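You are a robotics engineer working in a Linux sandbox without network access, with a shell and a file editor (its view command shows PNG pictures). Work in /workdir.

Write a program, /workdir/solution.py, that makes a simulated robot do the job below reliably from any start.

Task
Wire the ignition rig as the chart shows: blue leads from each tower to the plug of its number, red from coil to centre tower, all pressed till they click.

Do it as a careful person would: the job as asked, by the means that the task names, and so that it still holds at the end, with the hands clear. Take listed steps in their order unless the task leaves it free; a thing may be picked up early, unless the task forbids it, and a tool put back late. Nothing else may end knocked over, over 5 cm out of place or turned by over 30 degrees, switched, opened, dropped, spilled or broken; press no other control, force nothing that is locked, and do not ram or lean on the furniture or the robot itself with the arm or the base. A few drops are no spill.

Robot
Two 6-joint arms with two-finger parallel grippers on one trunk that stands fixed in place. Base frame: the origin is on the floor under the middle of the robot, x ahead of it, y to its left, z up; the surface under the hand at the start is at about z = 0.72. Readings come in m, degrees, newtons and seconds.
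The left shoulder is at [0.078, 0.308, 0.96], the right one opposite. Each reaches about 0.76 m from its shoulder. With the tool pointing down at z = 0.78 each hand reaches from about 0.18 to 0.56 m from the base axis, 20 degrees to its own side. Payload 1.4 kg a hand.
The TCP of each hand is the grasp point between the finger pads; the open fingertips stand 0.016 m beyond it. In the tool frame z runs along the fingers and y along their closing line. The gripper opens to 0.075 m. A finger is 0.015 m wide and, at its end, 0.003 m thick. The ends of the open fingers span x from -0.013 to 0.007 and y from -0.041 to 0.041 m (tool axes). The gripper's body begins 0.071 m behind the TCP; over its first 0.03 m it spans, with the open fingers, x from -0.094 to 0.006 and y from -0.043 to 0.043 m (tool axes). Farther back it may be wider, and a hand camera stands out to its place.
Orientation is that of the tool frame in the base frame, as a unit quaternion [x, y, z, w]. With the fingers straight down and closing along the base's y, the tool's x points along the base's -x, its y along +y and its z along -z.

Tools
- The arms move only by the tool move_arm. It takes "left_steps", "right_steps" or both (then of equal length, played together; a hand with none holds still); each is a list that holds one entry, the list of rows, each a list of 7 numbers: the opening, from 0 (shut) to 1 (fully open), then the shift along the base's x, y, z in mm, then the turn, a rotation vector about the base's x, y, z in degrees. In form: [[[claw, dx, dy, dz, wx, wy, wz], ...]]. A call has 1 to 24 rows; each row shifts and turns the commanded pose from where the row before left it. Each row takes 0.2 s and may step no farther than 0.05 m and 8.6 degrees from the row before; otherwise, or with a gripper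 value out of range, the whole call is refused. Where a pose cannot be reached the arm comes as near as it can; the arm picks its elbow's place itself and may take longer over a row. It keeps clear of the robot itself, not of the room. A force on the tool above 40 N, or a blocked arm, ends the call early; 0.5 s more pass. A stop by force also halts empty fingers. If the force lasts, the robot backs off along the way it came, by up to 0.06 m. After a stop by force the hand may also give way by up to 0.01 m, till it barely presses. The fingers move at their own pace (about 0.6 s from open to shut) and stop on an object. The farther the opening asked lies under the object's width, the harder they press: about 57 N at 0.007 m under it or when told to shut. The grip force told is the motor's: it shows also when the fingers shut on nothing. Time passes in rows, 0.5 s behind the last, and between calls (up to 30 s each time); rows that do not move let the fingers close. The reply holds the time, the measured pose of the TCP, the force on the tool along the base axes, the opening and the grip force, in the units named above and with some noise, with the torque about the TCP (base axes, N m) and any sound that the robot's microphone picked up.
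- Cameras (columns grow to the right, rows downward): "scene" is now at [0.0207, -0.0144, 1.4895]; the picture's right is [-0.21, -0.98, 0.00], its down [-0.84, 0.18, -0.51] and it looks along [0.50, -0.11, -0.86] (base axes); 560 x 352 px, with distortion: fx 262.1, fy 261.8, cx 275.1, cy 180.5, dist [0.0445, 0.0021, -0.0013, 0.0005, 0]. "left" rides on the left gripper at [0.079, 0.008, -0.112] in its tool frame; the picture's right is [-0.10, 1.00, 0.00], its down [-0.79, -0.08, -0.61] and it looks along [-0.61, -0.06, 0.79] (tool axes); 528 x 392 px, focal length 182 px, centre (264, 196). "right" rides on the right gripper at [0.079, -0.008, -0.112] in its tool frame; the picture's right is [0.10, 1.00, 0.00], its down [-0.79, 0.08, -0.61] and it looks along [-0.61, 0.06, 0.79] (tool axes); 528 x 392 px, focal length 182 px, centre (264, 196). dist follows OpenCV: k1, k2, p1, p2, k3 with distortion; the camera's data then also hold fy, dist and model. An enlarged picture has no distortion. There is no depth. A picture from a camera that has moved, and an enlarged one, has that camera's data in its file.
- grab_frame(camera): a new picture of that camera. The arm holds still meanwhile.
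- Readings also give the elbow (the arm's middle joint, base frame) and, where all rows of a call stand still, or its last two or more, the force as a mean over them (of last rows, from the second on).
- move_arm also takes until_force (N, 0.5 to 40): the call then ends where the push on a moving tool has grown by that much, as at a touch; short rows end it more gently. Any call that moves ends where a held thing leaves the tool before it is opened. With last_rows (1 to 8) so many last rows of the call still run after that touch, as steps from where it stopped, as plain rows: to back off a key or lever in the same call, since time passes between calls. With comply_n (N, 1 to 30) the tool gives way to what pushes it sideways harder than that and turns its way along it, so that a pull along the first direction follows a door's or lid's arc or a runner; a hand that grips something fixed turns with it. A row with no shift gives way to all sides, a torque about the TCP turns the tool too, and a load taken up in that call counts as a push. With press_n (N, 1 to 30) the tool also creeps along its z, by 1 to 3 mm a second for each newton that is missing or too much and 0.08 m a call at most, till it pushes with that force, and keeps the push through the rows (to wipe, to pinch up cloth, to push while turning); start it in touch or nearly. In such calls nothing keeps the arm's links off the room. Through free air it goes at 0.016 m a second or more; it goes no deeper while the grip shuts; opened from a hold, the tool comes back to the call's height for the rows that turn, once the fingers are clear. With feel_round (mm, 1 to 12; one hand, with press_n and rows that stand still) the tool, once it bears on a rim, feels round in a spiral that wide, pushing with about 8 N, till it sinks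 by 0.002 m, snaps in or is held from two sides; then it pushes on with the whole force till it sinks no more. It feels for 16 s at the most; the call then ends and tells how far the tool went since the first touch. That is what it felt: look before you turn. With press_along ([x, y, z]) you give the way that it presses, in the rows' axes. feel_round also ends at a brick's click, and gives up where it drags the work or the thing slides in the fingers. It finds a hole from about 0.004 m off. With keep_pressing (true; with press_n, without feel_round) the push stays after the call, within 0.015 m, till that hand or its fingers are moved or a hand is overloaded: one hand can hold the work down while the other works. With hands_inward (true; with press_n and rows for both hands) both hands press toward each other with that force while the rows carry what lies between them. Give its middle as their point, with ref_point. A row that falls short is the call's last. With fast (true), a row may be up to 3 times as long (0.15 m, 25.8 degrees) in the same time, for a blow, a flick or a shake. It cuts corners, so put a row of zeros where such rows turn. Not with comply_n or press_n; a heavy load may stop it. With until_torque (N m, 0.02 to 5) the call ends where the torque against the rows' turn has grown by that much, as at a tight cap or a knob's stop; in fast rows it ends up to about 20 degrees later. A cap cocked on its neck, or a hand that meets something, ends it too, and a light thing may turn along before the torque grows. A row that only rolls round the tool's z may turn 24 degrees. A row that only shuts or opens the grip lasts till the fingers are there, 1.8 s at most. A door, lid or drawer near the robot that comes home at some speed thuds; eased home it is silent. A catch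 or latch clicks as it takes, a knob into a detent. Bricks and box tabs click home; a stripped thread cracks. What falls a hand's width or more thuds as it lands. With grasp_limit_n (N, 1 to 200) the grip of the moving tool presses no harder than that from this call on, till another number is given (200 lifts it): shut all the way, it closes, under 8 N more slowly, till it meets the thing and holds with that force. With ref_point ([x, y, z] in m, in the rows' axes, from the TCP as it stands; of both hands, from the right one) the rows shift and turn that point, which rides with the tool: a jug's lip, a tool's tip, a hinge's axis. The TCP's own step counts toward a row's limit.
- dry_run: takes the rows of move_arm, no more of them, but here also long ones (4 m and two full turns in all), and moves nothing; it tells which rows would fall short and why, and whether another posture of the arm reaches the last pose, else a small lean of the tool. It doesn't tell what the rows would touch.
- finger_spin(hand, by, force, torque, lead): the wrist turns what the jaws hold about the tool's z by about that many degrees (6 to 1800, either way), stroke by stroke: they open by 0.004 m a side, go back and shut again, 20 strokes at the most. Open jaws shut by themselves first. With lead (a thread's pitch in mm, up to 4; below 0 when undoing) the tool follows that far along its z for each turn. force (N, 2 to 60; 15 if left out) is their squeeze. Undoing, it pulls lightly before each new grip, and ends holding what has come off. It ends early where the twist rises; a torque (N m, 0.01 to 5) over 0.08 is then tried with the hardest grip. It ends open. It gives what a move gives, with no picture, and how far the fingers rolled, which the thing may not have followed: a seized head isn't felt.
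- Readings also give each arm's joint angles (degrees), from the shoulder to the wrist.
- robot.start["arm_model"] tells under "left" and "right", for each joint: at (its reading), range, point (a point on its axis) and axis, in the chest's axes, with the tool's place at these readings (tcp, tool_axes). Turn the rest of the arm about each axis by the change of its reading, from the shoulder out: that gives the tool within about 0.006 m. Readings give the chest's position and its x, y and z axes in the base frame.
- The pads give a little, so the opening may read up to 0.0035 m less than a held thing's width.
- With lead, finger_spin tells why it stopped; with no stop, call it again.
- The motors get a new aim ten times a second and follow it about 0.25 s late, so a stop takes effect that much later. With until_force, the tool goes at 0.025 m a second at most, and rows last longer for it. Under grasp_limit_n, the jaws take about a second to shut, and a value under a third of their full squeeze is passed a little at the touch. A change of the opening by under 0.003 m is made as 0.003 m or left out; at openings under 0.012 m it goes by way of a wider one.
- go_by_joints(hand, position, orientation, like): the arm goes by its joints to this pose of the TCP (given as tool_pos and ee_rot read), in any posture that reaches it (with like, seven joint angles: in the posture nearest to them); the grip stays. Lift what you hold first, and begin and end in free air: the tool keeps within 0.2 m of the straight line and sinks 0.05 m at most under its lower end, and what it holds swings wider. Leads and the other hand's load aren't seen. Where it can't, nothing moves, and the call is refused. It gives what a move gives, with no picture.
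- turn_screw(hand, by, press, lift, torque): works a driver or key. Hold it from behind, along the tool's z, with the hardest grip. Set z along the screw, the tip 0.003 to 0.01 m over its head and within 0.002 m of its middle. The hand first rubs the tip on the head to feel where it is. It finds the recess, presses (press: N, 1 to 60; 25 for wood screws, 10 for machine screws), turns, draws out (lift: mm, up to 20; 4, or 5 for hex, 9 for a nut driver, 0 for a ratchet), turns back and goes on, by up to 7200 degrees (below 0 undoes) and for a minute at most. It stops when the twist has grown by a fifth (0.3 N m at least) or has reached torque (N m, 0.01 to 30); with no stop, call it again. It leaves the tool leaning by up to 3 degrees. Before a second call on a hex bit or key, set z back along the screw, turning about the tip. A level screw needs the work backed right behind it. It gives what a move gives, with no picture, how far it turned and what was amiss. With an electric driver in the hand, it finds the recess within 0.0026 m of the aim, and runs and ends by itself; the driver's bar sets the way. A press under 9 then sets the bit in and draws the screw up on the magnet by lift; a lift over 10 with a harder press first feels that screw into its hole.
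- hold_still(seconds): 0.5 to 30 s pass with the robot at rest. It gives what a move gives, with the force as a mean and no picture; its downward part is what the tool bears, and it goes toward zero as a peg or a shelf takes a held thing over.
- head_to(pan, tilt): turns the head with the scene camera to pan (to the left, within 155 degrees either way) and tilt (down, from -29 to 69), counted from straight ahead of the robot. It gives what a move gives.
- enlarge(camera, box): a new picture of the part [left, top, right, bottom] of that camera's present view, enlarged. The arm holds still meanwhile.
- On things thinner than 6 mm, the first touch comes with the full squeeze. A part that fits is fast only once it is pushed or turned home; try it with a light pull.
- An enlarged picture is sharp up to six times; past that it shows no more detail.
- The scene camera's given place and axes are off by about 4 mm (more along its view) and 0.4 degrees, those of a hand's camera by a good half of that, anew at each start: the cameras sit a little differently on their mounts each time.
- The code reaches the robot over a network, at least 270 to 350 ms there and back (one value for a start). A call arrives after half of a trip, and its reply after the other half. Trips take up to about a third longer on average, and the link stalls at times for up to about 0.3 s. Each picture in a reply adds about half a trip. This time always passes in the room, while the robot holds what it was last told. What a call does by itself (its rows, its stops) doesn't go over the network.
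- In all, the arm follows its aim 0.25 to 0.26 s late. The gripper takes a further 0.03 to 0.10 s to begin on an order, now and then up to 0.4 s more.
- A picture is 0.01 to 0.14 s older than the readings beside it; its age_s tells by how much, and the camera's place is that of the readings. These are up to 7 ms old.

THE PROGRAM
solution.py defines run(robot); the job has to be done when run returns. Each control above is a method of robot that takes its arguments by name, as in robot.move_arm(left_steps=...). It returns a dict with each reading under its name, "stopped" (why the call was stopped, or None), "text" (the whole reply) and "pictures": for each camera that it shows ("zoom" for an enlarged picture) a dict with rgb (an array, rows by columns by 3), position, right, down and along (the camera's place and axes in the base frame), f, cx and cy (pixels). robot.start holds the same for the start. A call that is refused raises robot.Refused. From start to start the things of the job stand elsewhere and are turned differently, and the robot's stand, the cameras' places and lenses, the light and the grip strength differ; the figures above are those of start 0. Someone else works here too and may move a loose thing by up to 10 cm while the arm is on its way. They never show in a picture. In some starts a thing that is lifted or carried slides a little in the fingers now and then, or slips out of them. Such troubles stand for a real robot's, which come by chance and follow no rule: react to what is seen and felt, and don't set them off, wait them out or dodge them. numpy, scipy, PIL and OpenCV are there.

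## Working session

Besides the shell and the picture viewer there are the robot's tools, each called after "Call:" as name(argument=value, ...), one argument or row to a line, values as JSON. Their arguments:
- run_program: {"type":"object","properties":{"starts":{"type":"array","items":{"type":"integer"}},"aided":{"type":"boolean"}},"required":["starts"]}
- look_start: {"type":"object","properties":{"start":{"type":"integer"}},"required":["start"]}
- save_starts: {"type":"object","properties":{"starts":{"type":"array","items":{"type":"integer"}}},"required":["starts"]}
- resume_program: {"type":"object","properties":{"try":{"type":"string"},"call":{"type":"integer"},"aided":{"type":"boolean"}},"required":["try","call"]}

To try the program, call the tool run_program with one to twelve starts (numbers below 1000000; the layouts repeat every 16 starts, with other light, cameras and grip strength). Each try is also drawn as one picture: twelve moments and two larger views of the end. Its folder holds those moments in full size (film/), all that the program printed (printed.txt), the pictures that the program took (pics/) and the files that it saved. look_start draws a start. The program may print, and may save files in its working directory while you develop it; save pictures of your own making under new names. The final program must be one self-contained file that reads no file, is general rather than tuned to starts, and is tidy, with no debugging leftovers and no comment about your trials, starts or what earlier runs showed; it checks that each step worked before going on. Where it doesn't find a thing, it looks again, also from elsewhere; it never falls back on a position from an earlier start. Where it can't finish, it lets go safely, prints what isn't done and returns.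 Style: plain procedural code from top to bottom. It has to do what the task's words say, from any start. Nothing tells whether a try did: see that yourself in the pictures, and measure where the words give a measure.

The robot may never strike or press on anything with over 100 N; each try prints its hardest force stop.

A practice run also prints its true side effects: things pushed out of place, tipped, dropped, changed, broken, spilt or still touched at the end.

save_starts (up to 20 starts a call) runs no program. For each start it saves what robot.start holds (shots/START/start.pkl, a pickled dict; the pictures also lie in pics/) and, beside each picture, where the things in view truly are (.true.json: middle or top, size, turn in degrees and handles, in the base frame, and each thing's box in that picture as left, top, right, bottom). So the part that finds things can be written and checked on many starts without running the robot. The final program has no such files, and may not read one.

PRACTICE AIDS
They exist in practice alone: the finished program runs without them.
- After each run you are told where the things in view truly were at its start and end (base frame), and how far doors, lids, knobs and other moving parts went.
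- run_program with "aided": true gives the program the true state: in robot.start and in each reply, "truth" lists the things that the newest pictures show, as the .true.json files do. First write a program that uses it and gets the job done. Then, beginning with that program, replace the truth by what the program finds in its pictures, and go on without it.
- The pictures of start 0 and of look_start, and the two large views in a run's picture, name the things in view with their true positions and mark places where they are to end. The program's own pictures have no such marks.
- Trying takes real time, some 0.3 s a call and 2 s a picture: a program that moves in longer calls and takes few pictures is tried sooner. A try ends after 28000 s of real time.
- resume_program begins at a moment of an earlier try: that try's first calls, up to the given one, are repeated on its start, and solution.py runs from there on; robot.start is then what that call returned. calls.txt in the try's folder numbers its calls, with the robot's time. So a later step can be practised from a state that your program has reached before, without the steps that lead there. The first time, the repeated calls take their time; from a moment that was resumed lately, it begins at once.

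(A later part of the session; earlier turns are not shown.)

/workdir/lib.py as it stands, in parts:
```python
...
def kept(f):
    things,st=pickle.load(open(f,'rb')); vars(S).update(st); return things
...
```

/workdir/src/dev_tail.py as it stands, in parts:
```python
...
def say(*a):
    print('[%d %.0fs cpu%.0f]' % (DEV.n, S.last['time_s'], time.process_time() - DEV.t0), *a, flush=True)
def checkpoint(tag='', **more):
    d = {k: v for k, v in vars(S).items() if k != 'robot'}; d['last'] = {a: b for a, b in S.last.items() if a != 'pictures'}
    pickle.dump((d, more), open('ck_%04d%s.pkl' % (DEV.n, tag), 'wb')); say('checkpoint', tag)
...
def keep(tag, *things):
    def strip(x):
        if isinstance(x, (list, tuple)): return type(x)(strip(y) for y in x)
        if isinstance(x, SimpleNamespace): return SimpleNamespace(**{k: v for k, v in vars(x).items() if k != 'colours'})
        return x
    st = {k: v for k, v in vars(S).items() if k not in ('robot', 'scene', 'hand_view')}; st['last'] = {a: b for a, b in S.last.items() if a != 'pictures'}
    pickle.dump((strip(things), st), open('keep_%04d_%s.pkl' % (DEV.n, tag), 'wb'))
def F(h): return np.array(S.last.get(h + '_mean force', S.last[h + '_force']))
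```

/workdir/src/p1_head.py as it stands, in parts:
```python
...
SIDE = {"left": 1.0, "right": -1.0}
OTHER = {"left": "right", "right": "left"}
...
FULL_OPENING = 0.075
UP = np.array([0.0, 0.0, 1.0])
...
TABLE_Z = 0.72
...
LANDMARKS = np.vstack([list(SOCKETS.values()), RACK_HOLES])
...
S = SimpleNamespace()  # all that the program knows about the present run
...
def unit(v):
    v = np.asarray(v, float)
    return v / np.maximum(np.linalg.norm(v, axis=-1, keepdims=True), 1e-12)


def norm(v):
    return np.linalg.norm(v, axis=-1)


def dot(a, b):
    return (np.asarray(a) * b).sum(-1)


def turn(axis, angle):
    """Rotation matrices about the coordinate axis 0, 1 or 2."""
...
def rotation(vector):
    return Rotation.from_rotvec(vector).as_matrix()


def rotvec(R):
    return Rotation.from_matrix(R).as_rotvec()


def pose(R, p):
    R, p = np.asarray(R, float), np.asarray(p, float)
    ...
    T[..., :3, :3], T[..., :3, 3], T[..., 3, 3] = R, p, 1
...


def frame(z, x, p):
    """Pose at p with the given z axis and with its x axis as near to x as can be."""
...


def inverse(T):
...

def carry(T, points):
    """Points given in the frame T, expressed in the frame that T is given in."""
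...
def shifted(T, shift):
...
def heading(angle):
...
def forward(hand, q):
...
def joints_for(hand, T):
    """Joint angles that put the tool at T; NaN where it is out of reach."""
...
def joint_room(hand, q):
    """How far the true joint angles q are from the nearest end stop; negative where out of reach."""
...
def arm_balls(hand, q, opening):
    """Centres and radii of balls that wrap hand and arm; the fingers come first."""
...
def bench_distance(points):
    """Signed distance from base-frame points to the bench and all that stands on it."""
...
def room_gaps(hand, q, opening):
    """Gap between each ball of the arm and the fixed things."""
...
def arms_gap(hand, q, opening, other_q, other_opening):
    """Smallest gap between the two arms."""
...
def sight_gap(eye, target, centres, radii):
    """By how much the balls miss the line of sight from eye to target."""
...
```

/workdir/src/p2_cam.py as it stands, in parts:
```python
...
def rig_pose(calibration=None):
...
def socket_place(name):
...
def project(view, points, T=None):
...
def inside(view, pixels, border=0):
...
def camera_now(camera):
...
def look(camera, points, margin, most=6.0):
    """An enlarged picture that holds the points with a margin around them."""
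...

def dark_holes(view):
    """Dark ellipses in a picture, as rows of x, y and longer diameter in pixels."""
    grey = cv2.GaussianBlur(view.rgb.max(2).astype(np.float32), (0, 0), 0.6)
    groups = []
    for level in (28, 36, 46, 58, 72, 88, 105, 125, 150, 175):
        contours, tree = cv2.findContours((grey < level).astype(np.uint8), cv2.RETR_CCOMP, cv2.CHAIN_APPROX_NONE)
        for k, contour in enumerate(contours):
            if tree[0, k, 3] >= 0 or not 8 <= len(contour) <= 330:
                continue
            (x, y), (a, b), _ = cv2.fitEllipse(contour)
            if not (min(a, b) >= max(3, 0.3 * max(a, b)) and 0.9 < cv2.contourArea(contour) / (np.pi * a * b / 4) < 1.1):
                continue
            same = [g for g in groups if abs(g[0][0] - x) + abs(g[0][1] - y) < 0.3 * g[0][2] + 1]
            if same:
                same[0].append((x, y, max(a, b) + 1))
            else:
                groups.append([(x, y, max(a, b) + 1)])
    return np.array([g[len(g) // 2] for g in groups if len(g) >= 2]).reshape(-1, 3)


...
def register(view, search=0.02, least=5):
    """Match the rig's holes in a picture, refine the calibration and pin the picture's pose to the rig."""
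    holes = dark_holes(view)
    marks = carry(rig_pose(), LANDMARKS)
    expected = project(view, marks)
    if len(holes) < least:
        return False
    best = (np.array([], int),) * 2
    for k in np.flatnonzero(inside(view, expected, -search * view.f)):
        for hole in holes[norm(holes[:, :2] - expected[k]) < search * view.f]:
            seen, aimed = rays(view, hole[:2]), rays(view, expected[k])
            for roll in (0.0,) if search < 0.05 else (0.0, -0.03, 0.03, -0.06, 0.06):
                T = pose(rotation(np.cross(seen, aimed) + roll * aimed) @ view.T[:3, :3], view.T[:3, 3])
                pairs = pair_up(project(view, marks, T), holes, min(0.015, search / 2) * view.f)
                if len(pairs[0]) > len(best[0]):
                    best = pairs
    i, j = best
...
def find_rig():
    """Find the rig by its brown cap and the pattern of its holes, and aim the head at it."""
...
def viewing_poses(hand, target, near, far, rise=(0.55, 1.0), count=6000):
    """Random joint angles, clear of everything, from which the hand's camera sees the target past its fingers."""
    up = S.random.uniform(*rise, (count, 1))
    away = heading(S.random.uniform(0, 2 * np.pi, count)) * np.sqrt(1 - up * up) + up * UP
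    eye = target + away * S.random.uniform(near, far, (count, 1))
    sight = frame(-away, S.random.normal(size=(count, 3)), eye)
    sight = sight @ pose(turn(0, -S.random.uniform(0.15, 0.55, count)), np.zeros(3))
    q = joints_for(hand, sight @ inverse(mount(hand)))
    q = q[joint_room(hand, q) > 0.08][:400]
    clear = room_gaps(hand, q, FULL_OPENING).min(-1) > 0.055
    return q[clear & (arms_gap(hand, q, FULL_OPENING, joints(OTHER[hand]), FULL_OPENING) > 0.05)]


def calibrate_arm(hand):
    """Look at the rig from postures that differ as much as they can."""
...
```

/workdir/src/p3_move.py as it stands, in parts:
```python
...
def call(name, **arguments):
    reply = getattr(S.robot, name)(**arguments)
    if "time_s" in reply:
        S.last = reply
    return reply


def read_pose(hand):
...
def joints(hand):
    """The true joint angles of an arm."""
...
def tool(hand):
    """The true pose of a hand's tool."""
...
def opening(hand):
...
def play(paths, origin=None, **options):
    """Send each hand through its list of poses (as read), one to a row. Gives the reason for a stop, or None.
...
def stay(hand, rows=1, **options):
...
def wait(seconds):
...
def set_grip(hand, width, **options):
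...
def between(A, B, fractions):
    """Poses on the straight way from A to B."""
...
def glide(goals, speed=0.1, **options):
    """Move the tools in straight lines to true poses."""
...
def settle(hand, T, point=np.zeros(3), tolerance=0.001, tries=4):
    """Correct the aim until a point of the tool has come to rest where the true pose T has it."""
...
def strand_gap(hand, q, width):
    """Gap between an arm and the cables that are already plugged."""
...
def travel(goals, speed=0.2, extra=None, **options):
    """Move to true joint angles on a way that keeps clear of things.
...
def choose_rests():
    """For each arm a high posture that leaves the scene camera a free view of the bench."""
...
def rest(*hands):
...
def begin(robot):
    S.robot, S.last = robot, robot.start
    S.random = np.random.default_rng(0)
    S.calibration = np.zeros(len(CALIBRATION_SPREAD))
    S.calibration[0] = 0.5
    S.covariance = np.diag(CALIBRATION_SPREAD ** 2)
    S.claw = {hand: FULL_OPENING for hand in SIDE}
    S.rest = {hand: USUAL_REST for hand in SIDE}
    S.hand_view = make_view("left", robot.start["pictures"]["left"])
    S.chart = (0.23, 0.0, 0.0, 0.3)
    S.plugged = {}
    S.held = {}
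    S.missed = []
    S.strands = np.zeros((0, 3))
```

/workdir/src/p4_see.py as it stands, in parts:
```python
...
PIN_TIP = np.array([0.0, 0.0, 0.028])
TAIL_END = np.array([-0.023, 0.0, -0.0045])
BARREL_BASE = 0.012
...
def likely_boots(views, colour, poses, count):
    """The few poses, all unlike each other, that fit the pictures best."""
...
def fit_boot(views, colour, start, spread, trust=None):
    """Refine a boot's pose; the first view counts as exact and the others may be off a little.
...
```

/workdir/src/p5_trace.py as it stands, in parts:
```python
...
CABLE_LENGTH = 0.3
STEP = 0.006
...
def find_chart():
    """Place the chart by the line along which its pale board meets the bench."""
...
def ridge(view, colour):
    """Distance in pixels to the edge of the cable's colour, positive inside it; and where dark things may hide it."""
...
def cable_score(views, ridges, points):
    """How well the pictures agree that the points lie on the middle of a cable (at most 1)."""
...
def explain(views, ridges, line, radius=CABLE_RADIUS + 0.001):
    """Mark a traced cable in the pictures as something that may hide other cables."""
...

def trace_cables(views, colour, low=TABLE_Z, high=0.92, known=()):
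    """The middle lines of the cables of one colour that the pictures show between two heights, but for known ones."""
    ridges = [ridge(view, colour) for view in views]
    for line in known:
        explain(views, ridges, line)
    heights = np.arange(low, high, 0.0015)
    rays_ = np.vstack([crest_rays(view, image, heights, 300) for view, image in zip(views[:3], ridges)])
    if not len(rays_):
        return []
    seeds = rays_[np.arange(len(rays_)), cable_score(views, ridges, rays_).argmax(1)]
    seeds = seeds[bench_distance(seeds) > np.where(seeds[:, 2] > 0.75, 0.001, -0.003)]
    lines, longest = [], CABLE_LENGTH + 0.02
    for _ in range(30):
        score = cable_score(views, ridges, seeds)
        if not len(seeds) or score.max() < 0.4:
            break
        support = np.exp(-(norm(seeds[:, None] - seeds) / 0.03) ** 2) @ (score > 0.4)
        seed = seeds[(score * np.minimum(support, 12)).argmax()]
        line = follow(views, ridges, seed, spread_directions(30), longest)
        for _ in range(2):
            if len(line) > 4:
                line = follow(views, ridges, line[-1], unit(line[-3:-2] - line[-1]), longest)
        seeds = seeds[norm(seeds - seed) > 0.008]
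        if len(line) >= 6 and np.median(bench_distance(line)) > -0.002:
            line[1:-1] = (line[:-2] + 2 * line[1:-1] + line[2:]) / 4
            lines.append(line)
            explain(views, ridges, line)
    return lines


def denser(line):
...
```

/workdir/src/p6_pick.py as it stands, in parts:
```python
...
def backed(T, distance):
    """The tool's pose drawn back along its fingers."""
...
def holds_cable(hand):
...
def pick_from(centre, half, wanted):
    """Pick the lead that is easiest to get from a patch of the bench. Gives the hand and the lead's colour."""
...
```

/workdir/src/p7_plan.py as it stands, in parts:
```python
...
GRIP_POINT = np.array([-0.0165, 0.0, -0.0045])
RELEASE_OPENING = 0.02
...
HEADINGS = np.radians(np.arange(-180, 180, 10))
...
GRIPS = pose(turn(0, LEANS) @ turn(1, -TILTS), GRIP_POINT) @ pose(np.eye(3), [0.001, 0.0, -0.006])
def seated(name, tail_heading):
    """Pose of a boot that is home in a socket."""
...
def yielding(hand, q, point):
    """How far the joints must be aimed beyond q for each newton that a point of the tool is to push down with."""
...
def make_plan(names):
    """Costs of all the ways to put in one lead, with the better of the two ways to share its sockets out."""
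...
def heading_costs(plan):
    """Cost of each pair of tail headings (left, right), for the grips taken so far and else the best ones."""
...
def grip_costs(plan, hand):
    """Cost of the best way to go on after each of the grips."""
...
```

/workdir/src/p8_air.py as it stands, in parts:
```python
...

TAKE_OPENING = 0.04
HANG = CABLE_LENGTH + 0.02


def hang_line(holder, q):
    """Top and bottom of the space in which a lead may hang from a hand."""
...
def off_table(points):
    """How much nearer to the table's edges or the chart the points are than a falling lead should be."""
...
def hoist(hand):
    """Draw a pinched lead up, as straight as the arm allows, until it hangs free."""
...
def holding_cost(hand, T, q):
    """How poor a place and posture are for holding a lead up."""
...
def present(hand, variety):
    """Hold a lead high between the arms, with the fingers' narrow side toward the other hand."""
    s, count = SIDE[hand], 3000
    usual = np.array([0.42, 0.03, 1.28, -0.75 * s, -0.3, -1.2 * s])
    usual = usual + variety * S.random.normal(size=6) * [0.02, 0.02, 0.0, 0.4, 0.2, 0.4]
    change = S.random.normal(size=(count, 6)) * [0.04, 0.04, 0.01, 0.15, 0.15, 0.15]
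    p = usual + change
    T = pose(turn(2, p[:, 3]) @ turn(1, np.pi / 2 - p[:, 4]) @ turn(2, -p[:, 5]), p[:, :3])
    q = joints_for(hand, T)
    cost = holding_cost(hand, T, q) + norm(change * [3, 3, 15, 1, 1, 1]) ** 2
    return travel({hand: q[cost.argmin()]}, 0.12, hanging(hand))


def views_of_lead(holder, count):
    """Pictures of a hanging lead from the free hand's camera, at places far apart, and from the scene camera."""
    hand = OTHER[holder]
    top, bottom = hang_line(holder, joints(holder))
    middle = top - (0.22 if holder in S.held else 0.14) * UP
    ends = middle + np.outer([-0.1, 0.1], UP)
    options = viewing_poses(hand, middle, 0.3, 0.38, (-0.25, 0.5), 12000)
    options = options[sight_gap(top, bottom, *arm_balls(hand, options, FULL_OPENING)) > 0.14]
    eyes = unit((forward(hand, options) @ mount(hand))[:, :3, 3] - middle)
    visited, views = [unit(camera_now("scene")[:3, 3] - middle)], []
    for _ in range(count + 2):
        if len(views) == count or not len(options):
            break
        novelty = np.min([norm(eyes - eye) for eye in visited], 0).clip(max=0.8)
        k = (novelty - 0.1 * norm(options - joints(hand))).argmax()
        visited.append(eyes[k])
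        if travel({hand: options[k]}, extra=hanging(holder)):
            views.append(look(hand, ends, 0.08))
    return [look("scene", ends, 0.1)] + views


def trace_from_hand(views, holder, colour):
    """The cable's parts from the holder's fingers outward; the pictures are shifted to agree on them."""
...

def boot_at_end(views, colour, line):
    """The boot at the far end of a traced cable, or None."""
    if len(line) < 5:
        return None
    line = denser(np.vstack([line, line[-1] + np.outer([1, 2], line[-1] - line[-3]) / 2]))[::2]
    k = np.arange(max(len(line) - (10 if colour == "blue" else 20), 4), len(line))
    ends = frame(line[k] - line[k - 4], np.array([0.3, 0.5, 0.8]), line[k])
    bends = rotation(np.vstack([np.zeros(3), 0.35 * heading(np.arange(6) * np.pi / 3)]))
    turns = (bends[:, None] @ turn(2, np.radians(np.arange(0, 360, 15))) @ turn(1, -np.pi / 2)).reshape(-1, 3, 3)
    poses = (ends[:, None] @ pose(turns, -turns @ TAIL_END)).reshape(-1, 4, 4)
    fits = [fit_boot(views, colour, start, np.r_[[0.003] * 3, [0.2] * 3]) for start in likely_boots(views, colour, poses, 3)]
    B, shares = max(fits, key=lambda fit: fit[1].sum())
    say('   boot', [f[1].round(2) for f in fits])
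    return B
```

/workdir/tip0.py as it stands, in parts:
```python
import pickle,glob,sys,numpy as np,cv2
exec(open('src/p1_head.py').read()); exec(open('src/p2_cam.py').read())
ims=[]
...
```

View /workdir/v/a.png

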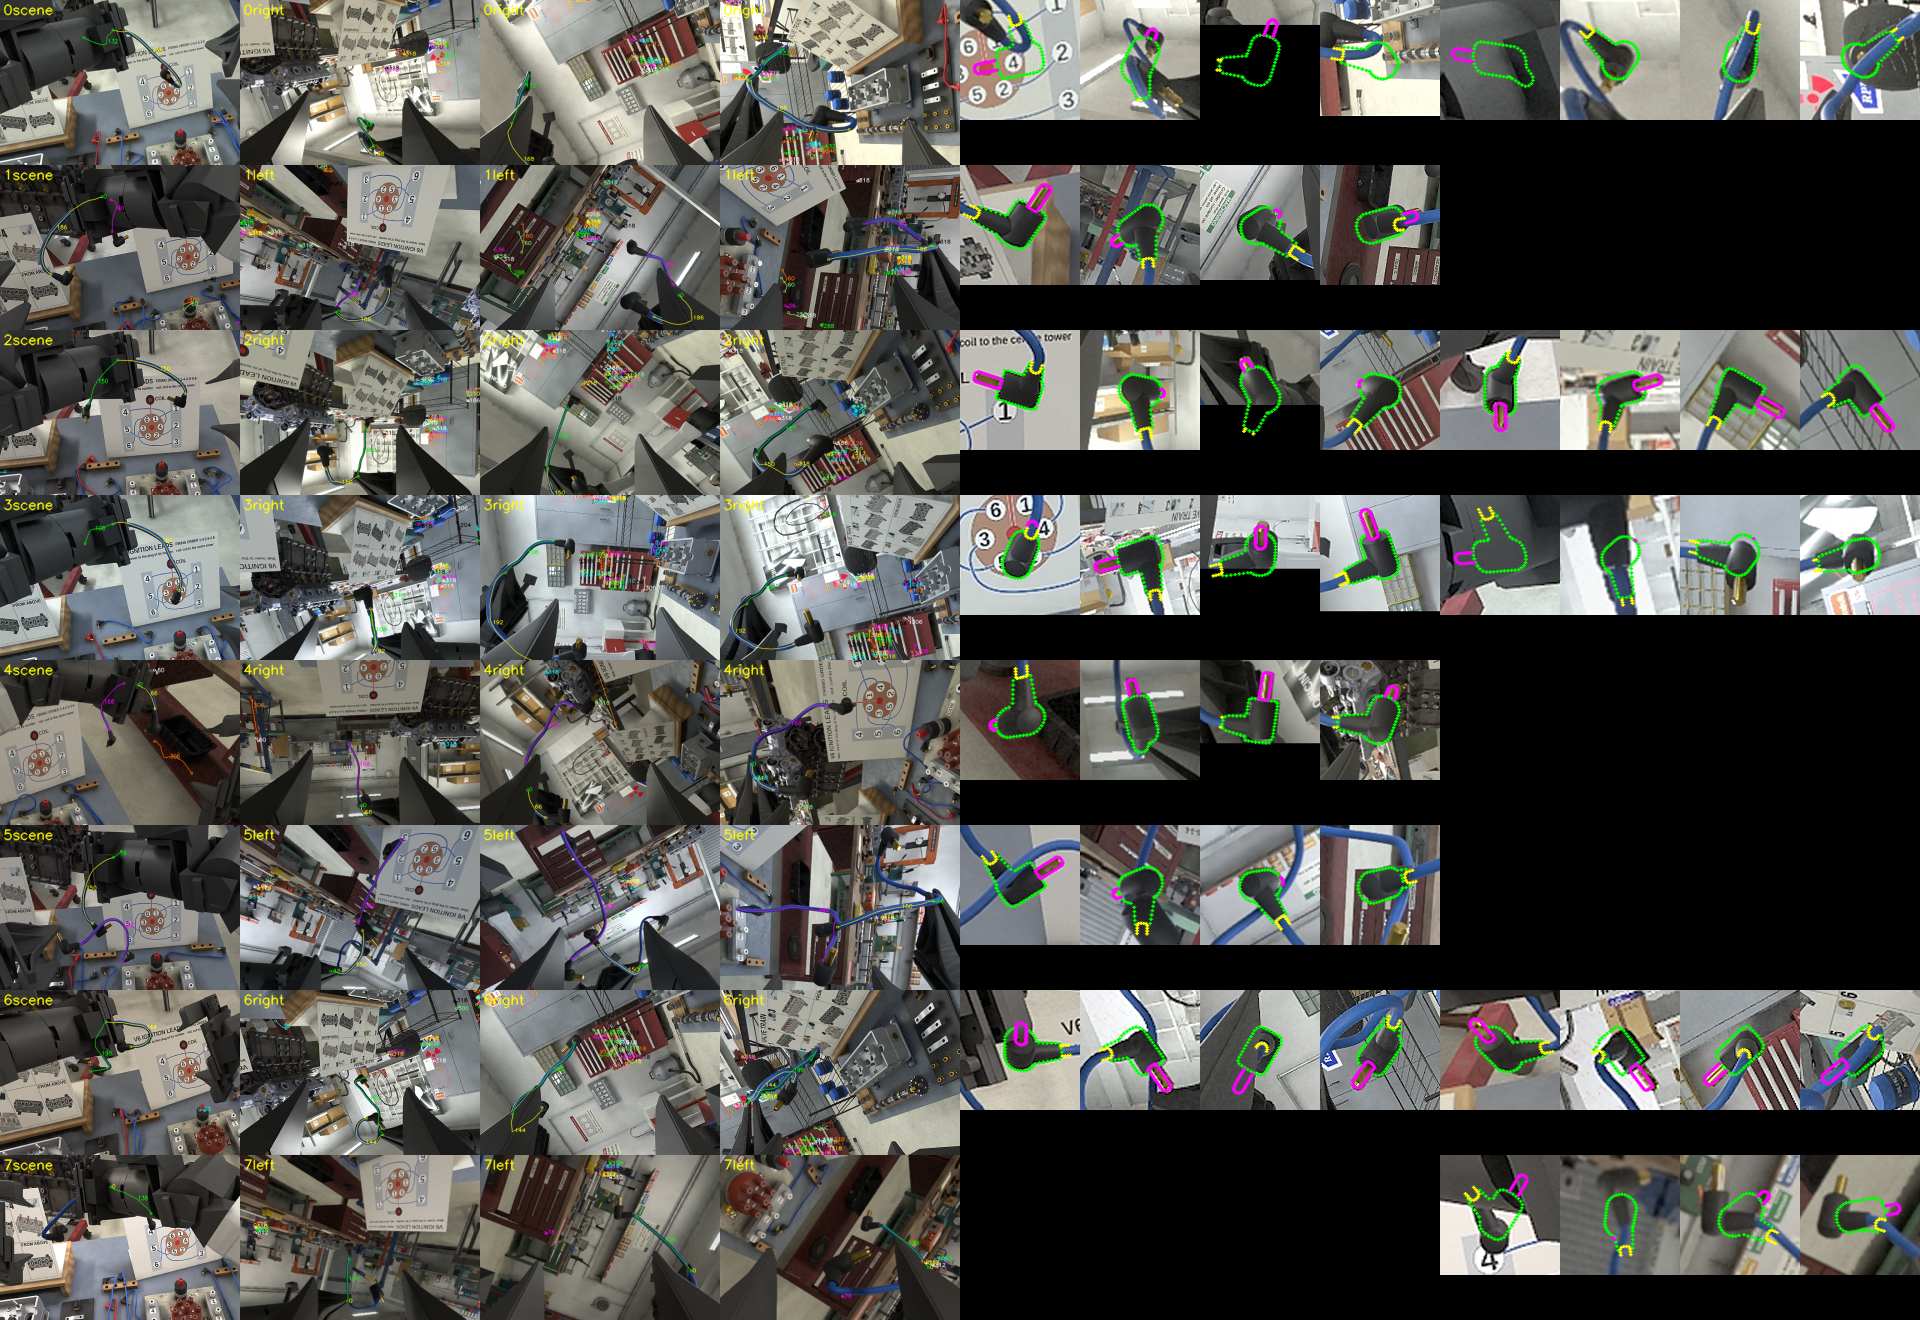

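```bash
cd /workdir && python3 - <<'E'
s=open('src/p2_cam.py').read()
s=s.replace("S.random.uniform(0.15, 0.55, count)","S.random.uniform(0.25, 0.5, count)")
s=s.replace('''    best = (np.array([], int),) * 2
    for k in np.flatnonzero(inside(view, expected, -search * view.f)):''','''    best = (np.array([], int),) * 2
    for k in np.flatnonzero(inside(view, expected, -search * view.f)):''')
s=s.replace('''def dark_holes(view):''','''def in_sight(camera, point):
    """Whether a camera has the point in its picture, with no part of the robot in the way."""
    whole, T = S.scene if camera == "scene" else S.hand_view, camera_now(camera)
    eye = T[:3, 3] + 0.04 * unit(point - T[:3, 3])
    clear = all(sight_gap(eye, point, *arm_balls(hand, joints(hand), opening(hand))) > 0 for hand in SIDE)
    return clear and dot(point - eye, T[:3, 2]) > 0 and inside(whole, project(whole, point, T), 12)


def dark_holes(view):''')
open('src/p2_cam.py','w').write(s)
s=open('src/p3_move.py').read()
s=s.replace('''        S.last = reply
''','''        S.last = reply
    S.clicks += "snap" in str(reply.get("heard"))
''')
s=s.replace("    S.held = {}\n","    S.held = {}\n    S.clicks = 0\n")
open('src/p3_move.py','w').write(s)
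s=open('src/p4_see.py').read()
s+='''

def boot_views(hand, B, margin):
    """Close pictures of a boot from a hand's camera and from each other camera that sees it."""
    others = [camera for camera in ("scene", OTHER[hand]) if in_sight(camera, carry(B, PIN_TIP / 2))]
    return [look(camera, carry(B, np.array([PIN_TIP, TAIL_END, -PIN_TIP / 2])), margin) for camera in [hand] + others]
'''
open('src/p4_see.py','w').write(s)
s=open('src/p5_trace.py').read()
s=s.replace('''def trace_cables(views, colour, low=TABLE_Z, high=0.92, known=()):
    """The middle lines of the cables of one colour that the pictures show between two heights, but for known ones."""
    ridges = [ridge(view, colour) for view in views]
    for line in known:
        explain(views, ridges, line)
    heights = np.arange(low, high, 0.0015)
''','''def trace_cables(views, colour, known=()):
    """The middle lines of the cables of one colour: those on the bench, or those that hang near known ones."""
    ridges = [ridge(view, colour) for view in views]
    for line in known:
        explain(views, ridges, line)
    heights = np.arange(0.9, 1.3, 0.002) if known else np.arange(TABLE_Z, 0.92, 0.0015)
''')
s=s.replace('''    seeds = rays_[np.arange(len(rays_)), cable_score(views, ridges, rays_).argmax(1)]
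''','''    score = cable_score(views, ridges, rays_)
    if known:
        score[cKDTree(np.vstack(known)).query(rays_, distance_upper_bound=0.08)[0] > 1] = -1
    seeds = rays_[np.arange(len(rays_)), score.argmax(1)][score.max(1) > 0.4]
''')
open('src/p5_trace.py','w').write(s)
s=open('src/p8_air.py').read()
s=s.replace('''    usual = np.array([0.42, 0.03, 1.28, -0.75 * s, -0.3, -1.2 * s])
''','''    usual = np.array([0.44, 0.05 * s, 1.29, -0.8 * s, -0.3, -1.2 * s] if hand in S.held else [0.42, 0.03 * s, 1.21, -1.2 * s, -0.35, -1.4 * s])
''')
s=s.replace('''    top, bottom = hang_line(holder, joints(holder))
    middle = top - (0.22 if holder in S.held else 0.14) * UP
    ends = middle + np.outer([-0.1, 0.1], UP)
    options = viewing_poses(hand, middle, 0.3, 0.38, (-0.25, 0.5), 12000)
    options = options[sight_gap(top, bottom, *arm_balls(hand, options, FULL_OPENING)) > 0.14]
''','''    top, bottom = hang_line(holder, joints(holder))
    middle = carry(tool(holder), [-0.06, 0, 0]) - 0.14 * UP if holder in S.held else top - 0.07 * UP
    ends = middle + 0.12 * np.vstack([np.eye(3), -np.eye(3)])
    options = viewing_poses(hand, middle, 0.33, 0.42, (-0.3, 0.5), 12000)
    options = options[sight_gap(middle + 0.05 * UP, middle - 0.15 * UP, *arm_balls(hand, options, FULL_OPENING)) > 0.16]
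''')
s=s.replace('''views.append(look(hand, ends, 0.08))
    return [look("scene", ends, 0.1)] + views''','''views.append(look(hand, ends, 0.04))
    return views[::-1] + [look("scene", ends, 0.04)]''')
a=s.index('def boot_at_end')
s=s[:a]+'''def boot_at_end(views, colour, line):
    """The boot at the far end of a traced cable, or None."""
    if len(line) < 5:
        return None
    line = denser(np.vstack([line, line[-1] + np.outer([1, 2, 3], line[-1] - line[-3]) / 2]))[::2]
    k = np.arange(max(len(line) - 22, 4), len(line))
    ends = frame(line[k] - line[k - 4], np.array([0.3, 0.5, 0.8]), line[k])
    bends = rotation(np.vstack([np.zeros(3), 0.35 * heading(np.arange(6) * np.pi / 3)]))
    turns = (bends[:, None] @ turn(2, np.radians(np.arange(0, 360, 15))) @ turn(1, -np.pi / 2)).reshape(-1, 3, 3)
    poses = (ends[:, None] @ pose(turns, -turns @ TAIL_END)).reshape(-1, 4, 4)
    fits = [fit_boot(views, colour, start, np.r_[[0.003] * 3, [0.2] * 3]) for start in likely_boots(views, colour, poses, 3)]
    B, shares = max(fits, key=lambda fit: fit[1].sum())
    say('   boot', [f[1].round(2) for f in fits])
    return B if np.sort(shares)[-3:].mean() > 0.5 else None


def second_lead_hangs(views, parts):
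    """Whether another lead has come up with the one that is held."""
    for colour in ("blue", "red"):
        for line in trace_cables(views, colour, parts):
            gap = cKDTree(np.vstack(parts)).query(line)[0]
            if STEP * (sum(map(len, parts)) + (gap > 0.01).sum()) > 1.5 * CABLE_LENGTH and gap.min() < 0.03:
                if any(boot_at_end(views, colour, way) is not None for way in (line, line[::-1])):
                    return True
    return False


def lead_gap(hand, q, points):
    """Gap between an arm with its fingers ready and points of a lead, for each of several cases."""
    centres, radii = arm_balls(hand, q, TAKE_OPENING)
    square = dot(centres, centres)[:, :, None] + dot(points, points)[:, None] - 2 * centres @ np.swapaxes(points, 1, 2)
    return (np.sqrt(np.maximum(square, 0)) - radii[:, None]).min((1, 2))


def choose_take(holder, boots, points, grip_cost):
    """How to move the holding hand so that the other gets a boot: cost, the move, the boot and the grip."""
    hand, T, count = OTHER[holder], tool(holder), 5000
    tilts = S.random.normal(0, 0.4, (count, 3)) * [1, 1, 0] * (np.arange(count) % 3 == 0)[:, None]
    yaws = S.random.normal(0, 1.0, count)
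    places = [0.43, 0.0, 1.26 if holder in S.held else 1.22] + S.random.normal(size=(count, 3)) * [0.06, 0.08, 0.04]
    moves = pose(turn(2, yaws) @ rotation(tilts), places) @ pose(np.eye(3), -T[:3, 3])
    q = joints_for(holder, moves @ T)
    move_cost = holding_cost(holder, moves @ T, q) + 0.1 * np.abs(yaws) + (norm(tilts) > 0) * (1.5 + norm(tilts))
    usable = np.flatnonzero(move_cost < 4)[:900]
    moves, q, move_cost = moves[usable], q[usable], move_cost[usable]
    grips = np.argsort(grip_cost)[:45]
    best = (np.inf, None, None, None)
    for B in boots:
        takes = moves[:, None] @ B @ GRIPS[grips]
        near, far = joints_for(hand, takes), joints_for(hand, backed(takes, STAND_OFF))
        room = np.minimum(np.minimum(joint_room(hand, near), joint_room(hand, far) + 0.08), np.nan_to_num(near[..., 2]) - 0.4)
        cost = (move_cost[:, None] + grip_cost[grips] - grip_cost.min() + 30 * np.maximum(0.3 - room, 0) ** 2 + 99 * (room < 0.1)
                + 25 * np.maximum((1.0 if holder in S.held else 1.13) - takes[..., 2, 3], 0) + 10 * off_table(takes[..., :3, 3]))
        m, g = np.unravel_index(np.argsort(cost, None)[:500], cost.shape)
        m, g = m[cost[m, g] < 50], g[cost[m, g] < 50]
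        if not len(m):
            continue
        cost, others = cost[m, g], carry(moves[m], points[norm(points - carry(B, GRIP_POINT)) > 0.035])
        for postures in (near[m, g], far[m, g]):
            gap = arms_gap(hand, postures, TAKE_OPENING, q[m], 0.01)
            gap = np.minimum(gap, room_gaps(hand, postures, TAKE_OPENING).min(1))
            cost = cost + 60 * np.maximum(0.04 - gap, 0) + 99 * (gap < 0.012) + 100 * np.maximum(0.018 - lead_gap(hand, postures, others), 0)
        if cost.min() < best[0]:
            best = (cost.min(), moves[m[cost.argmin()]], B, GRIPS[grips[g[cost.argmin()]]])
    return best


def follow_boot(hand, colour, B, doubt):
    """Look at a hanging boot that should be near the pose B until it is found at rest. Gives its pose or None."""
    still = False
    for _ in range(5):
        views = boot_views(hand, B, 0.012 + 2 * doubt)
        spread = np.r_[[doubt] * 3, [0.06 + 10 * doubt] * 3]
        tries = S.random.normal(size=(4000, 6)) * spread
        start = likely_boots(views, colour, B @ pose(rotation(tries[:, 3:]), tries[:, :3]), 1)[0] if doubt > 0.004 else B
        found, shares = fit_boot(views, colour, start, np.minimum(spread, [0.003] * 3 + [0.15] * 3), 1.5 * spread)
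        keep('hand', views, found); d = inverse(B) @ found
        say('   follow', shares.round(2), (d[:3, 3] * 1000).round(1), np.degrees(rotvec(d[:3, :3])).round())
        if shares.max() > 0.4 and shares[0] > 0.2:
            moved = norm(carry(found, GRIP_POINT) - carry(B, GRIP_POINT))
            if moved < 0.002 or (still and moved < 0.004):
                return found
            B, doubt, still = found, np.clip(moved / 2, 0.003, 0.008), True
        else:
            doubt = min(1.5 * doubt, 0.015)
    return None


def holds_boot(hand):
    return 0.0072 < opening(hand) < 0.0135


def measure_grip(hand, colour, doubt):
    """Find anew how the boot sits in the fingers. Gives whether the pictures showed it there."""
    B = tool(hand) @ S.held[hand]
    views = boot_views(hand, B, 0.012)
    spread = doubt * np.array([1.0, 0.4, 1.0, 60, 60, 25])
    found, shares = fit_boot(views, colour, B, spread, 1.5 * spread)
    keep('hand', views, found); d = inverse(B) @ found
    say('   grip', hand, shares.round(2), (d[:3, 3] * 1000).round(1), np.degrees(rotvec(d[:3, :3])).round())
    if shares[0] > 0.35:
        S.held[hand] = inverse(tool(hand)) @ found
    return shares[0] > 0.35


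def let_go(hand, width, distance=0.05):
    """Open the fingers and draw them back."""
    S.held.pop(hand, None)
    set_grip(hand, width)
    T = tool(hand)
    for way in (backed(T, distance), shifted(backed(T, distance / 2), distance / 2 * UP), backed(T, distance / 2)):
        if joint_room(hand, joints_for(hand, way)) > 0:
            return not glide({hand: way}, 0.08)
    return False


def close_in(hand, colour, B, grip, doubt):
    """Bring the fingers round a hanging boot's tail, looking again on the way, and shut them."""
    for distance in (0.03, 0.0):
        B = follow_boot(hand, colour, B, doubt)
        if B is None or glide({hand: backed(B @ grip, distance)}, 0.06):
            return False
        settle(hand, backed(B @ grip, distance), tolerance=0.002 if distance else 0.001)
        doubt = 0.003
    set_grip(hand, 0.0)
    S.held[hand] = inverse(tool(hand)) @ B
    say('closed', opening(hand))
    return holds_boot(hand) and measure_grip(hand, colour, 0.003)


def take_boot(holder, colour, plan):
    """Get the free hand a boot of the lead that hangs from the holder. Gives what went wrong, or None."""
    hand = OTHER[holder]
    grip_cost = grip_costs(plan, hand)
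    S.claw[hand] = TAKE_OPENING
    present(holder, 0.0)
    for attempt in range(7):
        if not (holds_boot(holder) if holder in S.held else holds_cable(holder)):
            return "lost"
        views = views_of_lead(holder, 3)
        keep('air', views, holder, colour)
        parts = trace_from_hand(views, holder, colour)
        if second_lead_hangs(views, parts):
            return "tangled"
        boots = [B for B in (boot_at_end(views, colour, line) for line in parts) if B is not None]
        points = np.vstack(parts + [carry(B, np.outer([-0.3, 0.3, 1], PIN_TIP)) for B in boots])
        cost, move, B, grip = choose_take(holder, boots, points, grip_cost)
        say('take', [6 * len(p) - 6 for p in parts], len(boots), 'cost %.1f' % cost)
        if cost > 3.0 + attempt:
            present(holder, 1.0)
            continue
        T, carried = move @ tool(holder), carry(inverse(tool(holder)), points)
        say('   move', np.degrees(rotvec(move[:3, :3])).round(), T[:3, 3], 'boot', (move @ B)[:3, 3], 'grip', np.degrees(rotvec(grip[:3, :3])).round())
        goals = {holder: joints_for(holder, T), hand: joints_for(hand, backed(move @ B @ grip, STAND_OFF))}
        B = inverse(tool(holder)) @ B
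        if not travel(goals, 0.12, lambda q: [lead_gap(hand, q[hand], carry(forward(holder, q[holder]), carried)) - 0.04]):
            continue
        if move[2, 2] < 0.98:
            continue
        wait(1.5)
        if close_in(hand, colour, tool(holder) @ B, grip, 0.008):
            plan.grip[hand] = inverse(S.held[hand])
            say('plan cost', heading_costs(plan).min(), grip_cost.min())
            if heading_costs(plan).min() < grip_cost.min() + cost + 2.5 + attempt:
                return None
        plan.grip.pop(hand, None)
        let_go(hand, TAKE_OPENING, STAND_OFF)
    return "no grip"
'''
s=s.replace("TAKE_OPENING = 0.04\n","TAKE_OPENING = 0.04\nSTAND_OFF = 0.07\n")
open('src/p8_air.py','w').write(s)
E
cat > src/p9_seat.py <<'E'


# ---------------------------------------------------------------- pressing the boots in

PIN_LENGTH = PIN_TIP[2] - BARREL_BASE
HOVER = 0.022


def slack(A, B):
    """How much farther apart two boots of a lead could be."""
    beyond = TAIL_END - [0.03, 0, 0]
    return CABLE_LENGTH - 0.1 - norm(carry(A, beyond) - carry(B, beyond))


def carrying(q):
    """The gaps that the held boots and their cable need on a way."""
    boots = [forward(hand, q[hand]) @ held for hand, held in S.held.items()]
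    gaps = [bench_distance(carry(B, PIN_TIP)) - 0.025 for B in boots]
    if len(boots) == 2:
        return gaps + [slack(*boots)]
    return gaps + [slack(boots[0], S.anchor)]


def over_socket(hand, name, tail_heading, height):
    """The tool's pose that has the pin's tip at a height over a socket."""
    return shifted(seated(name, tail_heading), (PIN_LENGTH + height) * UP) @ inverse(S.held[hand])


def waiting_posture(hand, own, busy):
    """Where a hand can wait with its boot while the other works at the pose busy: cost and joint angles."""
    other, count = OTHER[hand], 4000
    shifts = S.random.normal(size=(count, 3)) * [0.07, 0.07, 0.04] + [0, 0.05 * SIDE[hand], 0.07]
    turns = S.random.normal(0, 0.3, (count, 3))
    T = pose(rotation(turns) @ own[:3, :3], own[:3, 3] + shifts)
    q = joints_for(hand, T)
    seated_boot = shifted(busy @ S.held[other], -(HOVER + PIN_LENGTH) * UP)
    cost = (3 * norm(shifts) + 0.5 * norm(turns) + 60 * np.maximum(0.015 - slack(T @ S.held[hand], seated_boot), 0)
            + 20 * np.maximum(0.12 - np.minimum(joint_room(hand, q), np.nan_to_num(q[:, 2]) - 0.35), 0)
            + 60 * np.maximum(0.05 - bench_distance(carry(T @ S.held[hand], PIN_TIP)), 0))
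    index = np.argsort(cost)[:900]
    index = index[cost[index] < 20]
    if not len(index):
        return np.inf, None
    q, cost = q[index], cost[index]
    gaps = [room_gaps(hand, q, 0.01).min(1), strand_gap(hand, q, 0.01) + 0.015]
    for way in (busy, shifted(busy, -(HOVER + PIN_LENGTH) * UP), backed(shifted(busy, -HOVER * UP), 0.04)):
        posture = joints_for(other, way)
        if not np.isnan(posture).any():
            gaps.append(arms_gap(hand, q, 0.01, posture, RELEASE_OPENING))
    gap = np.min(gaps, 0)
    cost = cost + 80 * np.maximum(0.04 - gap, 0) + 99 * (gap < 0.01)
    return cost.min(), q[cost.argmin()]


def push(hand, aim, upright, force):
    """Aim the soft joints so that the pin is pushed straight down with a force. Gives the new aim."""
    tip = carry(S.held[hand], PIN_TIP)
    q = joints_for(hand, pose(upright, carry(read_pose(hand), tip) - upright @ tip))
    goal = forward(hand, q + force * yielding(hand, q, tip))
    if np.isnan(goal).any():
        return aim
    rows = 2 + int(norm(rotvec(goal[:3, :3] @ aim[:3, :3].T)) / 0.05)
    stopped = play({hand: list(between(aim, goal, np.arange(1, rows + 1) / rows)) + [goal] * 3}, aim)
    return read_pose(hand) if stopped else goal


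def insert(hand, name, tail_heading, colour):
    """Find the socket's hole with the held boot's pin and press till it clicks. Gives what went wrong, or None."""
    error = np.eye(4)

    def move_to(height, tolerance):
        T = error @ over_socket(hand, name, tail_heading, height)
        glide({hand: T}, 0.05)
        settle(hand, T, carry(S.held[hand], PIN_TIP), tolerance)

    def tip(): return ((carry(inverse(error) @ tool(hand) @ S.held[hand], PIN_TIP) - socket_place(name)) * 1000).round(1)

    for attempt in range(4):
        move_to(HOVER, 0.002)
        if not holds_boot(hand) or not measure_grip(hand, colour, 0.002):
            return "lost"
        view = look(hand, socket_place(name), 0.07)
        ok = register(view, 0.04, 2)
        keep('hover', view, look(hand, socket_place(name), 0.02), name)
        if ok:
            error = camera_now(hand) @ inverse(view.T)
        say('   hover', name, ok, ((carry(error, socket_place(name)) - socket_place(name)) * 1000).round(1))
        move_to(0.004, 0.0006)
        keep('low', boot_views(hand, tool(hand) @ S.held[hand], 0.012), tool(hand) @ S.held[hand])
        upright, clicks = read_pose(hand)[:3, :3], S.clicks
        say('   tip', tip())
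        stay(hand, 12, press_along=[0, 0, -1], press_n=9, feel_round=4 + attempt)
        say('   felt', tip(), F(hand))
        if tip()[2] > -5.5:
            continue
        aim = read_pose(hand)
        for force in (6, 10, 10, 14, 14, 18, 18, 22, 26, 30, 34):
            if S.clicks == clicks:
                aim = push(hand, aim, upright, force)
                say('   push', force, tip(), F(hand))
        push(hand, aim, upright, 0)
        say('   eased', tip(), F(hand))
        return None if S.clicks > clicks else "no click"
    return "no hole"


def seat_lead(plan, colour):
    """Press in both boots, which the two hands hold."""
    cost = heading_costs(plan)
    tails = dict(zip(SIDE, HEADINGS[list(np.unravel_index(cost.argmin(), cost.shape))]))
    hover = {hand: over_socket(hand, plan.socket[hand], tails[hand], HOVER) for hand in SIDE}
    waits = {hand: waiting_posture(hand, hover[hand], hover[OTHER[hand]]) for hand in SIDE}
    second = min(SIDE, key=lambda hand: waits[hand][0])
    first = OTHER[second]
    say('seat', plan.socket, {h: np.degrees(t).round() for h, t in tails.items()}, 'cost %.1f' % cost.min(), {h: round(w[0], 1) for h, w in waits.items()})
    if not travel({first: joints_for(first, shifted(hover[first], 0.02 * UP)), second: waits[second][1]}, 0.12, carrying):
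        return "no way"
    for hand in (first, second):
        name = plan.socket[hand]
        if hand == second and not travel({hand: joints_for(hand, shifted(hover[hand], 0.01 * UP))}, 0.1, carrying):
            return "no way"
        checkpoint(plan=plan, colour=colour, tails=tails, hand=hand)
        trouble = insert(hand, name, tails[hand], colour)
        if trouble:
            return trouble
        S.anchor = S.plugged[name] = seated(name, tails[hand])
        let_go(hand, RELEASE_OPENING)
        rest(hand)
    return None
E
cat > src/e11.py <<'E'
def setup(robot):
    begin(robot)
    rest(*SIDE)
    say(find_rig(), S.calibration[:4]); find_chart(); say(np.round(S.chart, 3))
    choose_rests()
    for h in SIDE:
        say(calibrate_arm(h)); rest(h)
    checkpoint()
def one(names, y, colour):
    for _ in range(3):
        got = pick_from(carry(rig_pose(), [0.07, y, 0.725]), [0.2, 0.15], {colour: 0})
        say('pick', y, got)
        if got: break
    else: return 'no pick'
    h, colour = got
    hoist(h)
    plan = make_plan(names)
    checkpoint(h=h, colour=colour, plan=plan)
    r = take_boot(h, colour, plan); say('first', r)
    if r: return r
    let_go(h, TAKE_OPENING, STAND_OFF)
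    checkpoint(h=h, colour=colour, plan=plan)
    r = take_boot(OTHER[h], colour, plan); say('second', r)
    if r: return r
    checkpoint(h=h, colour=colour, plan=plan)
    r = seat_lead(plan, colour); say('seated', r)
    return r
def run(robot):
    setup(robot)
    k = int(S.last['time_s'] * 10)
    n = k % 6 + 1
    r = one(('tower %d' % n, 'plug %d' % n), 0.25 if (k // 6) % 2 else -0.25, 'blue')
    look('scene', carry(rig_pose(), LANDMARKS[:14]), 0.1)
E
./mk.sh src/p[1-9]_*.py src/dev_tail.py src/e11.py; cat > t16.py <<'E'
from lib import *
for s in sys.argv[2:]:
  for f in sorted(glob.glob(f'runs/{sys.argv[1]}_start{s}/keep*air.pkl')):
    V,h,c=kept(f)[:3]; t=time.time(); S.clicks=0
    P=trace_from_hand(V,h,c); print(s,'second', second_lead_hangs(V,P), '%.1f'%(time.time()-t))
    B=[b for b in [boot_at_end(V,c,p) for p in P] if b is not None]
    plan=make_plan(('tower 2','plug 2')); g=grip_costs(plan,OTHER[h]); t=time.time()
    pts=np.vstack(P)
    cost,move,b,grip=choose_take(h,B,pts,g); print(cost,'%.1f'%(time.time()-t))
    if move is not None: print('   move', np.degrees(rotvec(move[:3, :3])).round(), (move@tool(h))[:3, 3], 'boot', (move @ b)[:3, 3], 'grip', np.degrees(rotvec(grip[:3, :3])).round())
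E
python3 t16.py 018 0 1 2 3 4 5 6 7 | grep -v boot.*array
```

```text
0 second False 0.4
inf 0.0
1 second False 0.4
0.03576472384798397 0.1
   move [ 0.  0. -8.] [ 0.4293 -0.0551  1.3026] boot [0.3913 0.0644 1.1994] grip [-20. -10.   2.]
2 second False 0.4
0.0007087031677506239 0.1
   move [ 0.  0. -0.] [0.4615 0.0562 1.2339] boot [ 0.4336 -0.0636  1.1625] grip [0. 0. 0.]
3 second False 0.4
0.008802260605053958 0.2
   move [0. 0. 5.] [ 0.4805 -0.0347  1.2534] boot [ 0.4159 -0.1435  1.1424] grip [ 0. 10.  0.]
4 second False 0.4
inf 0.0
5 second True 1.8
0.009040910308414585 0.1
   move [ 0.  0. -5.] [ 0.4652 -0.0097  1.2619] boot [0.4279 0.0436 1.1374] grip [-20. -10.   2.]
6 second False 0.5
3.2196906238512937 0.1
   move [-35.  20.  14.] [0.4735 0.1216 1.2948] boot [0.4716 0.0987 1.1381] grip [30. 20.  5.]
7 second False 0.4
inf 0.0
```

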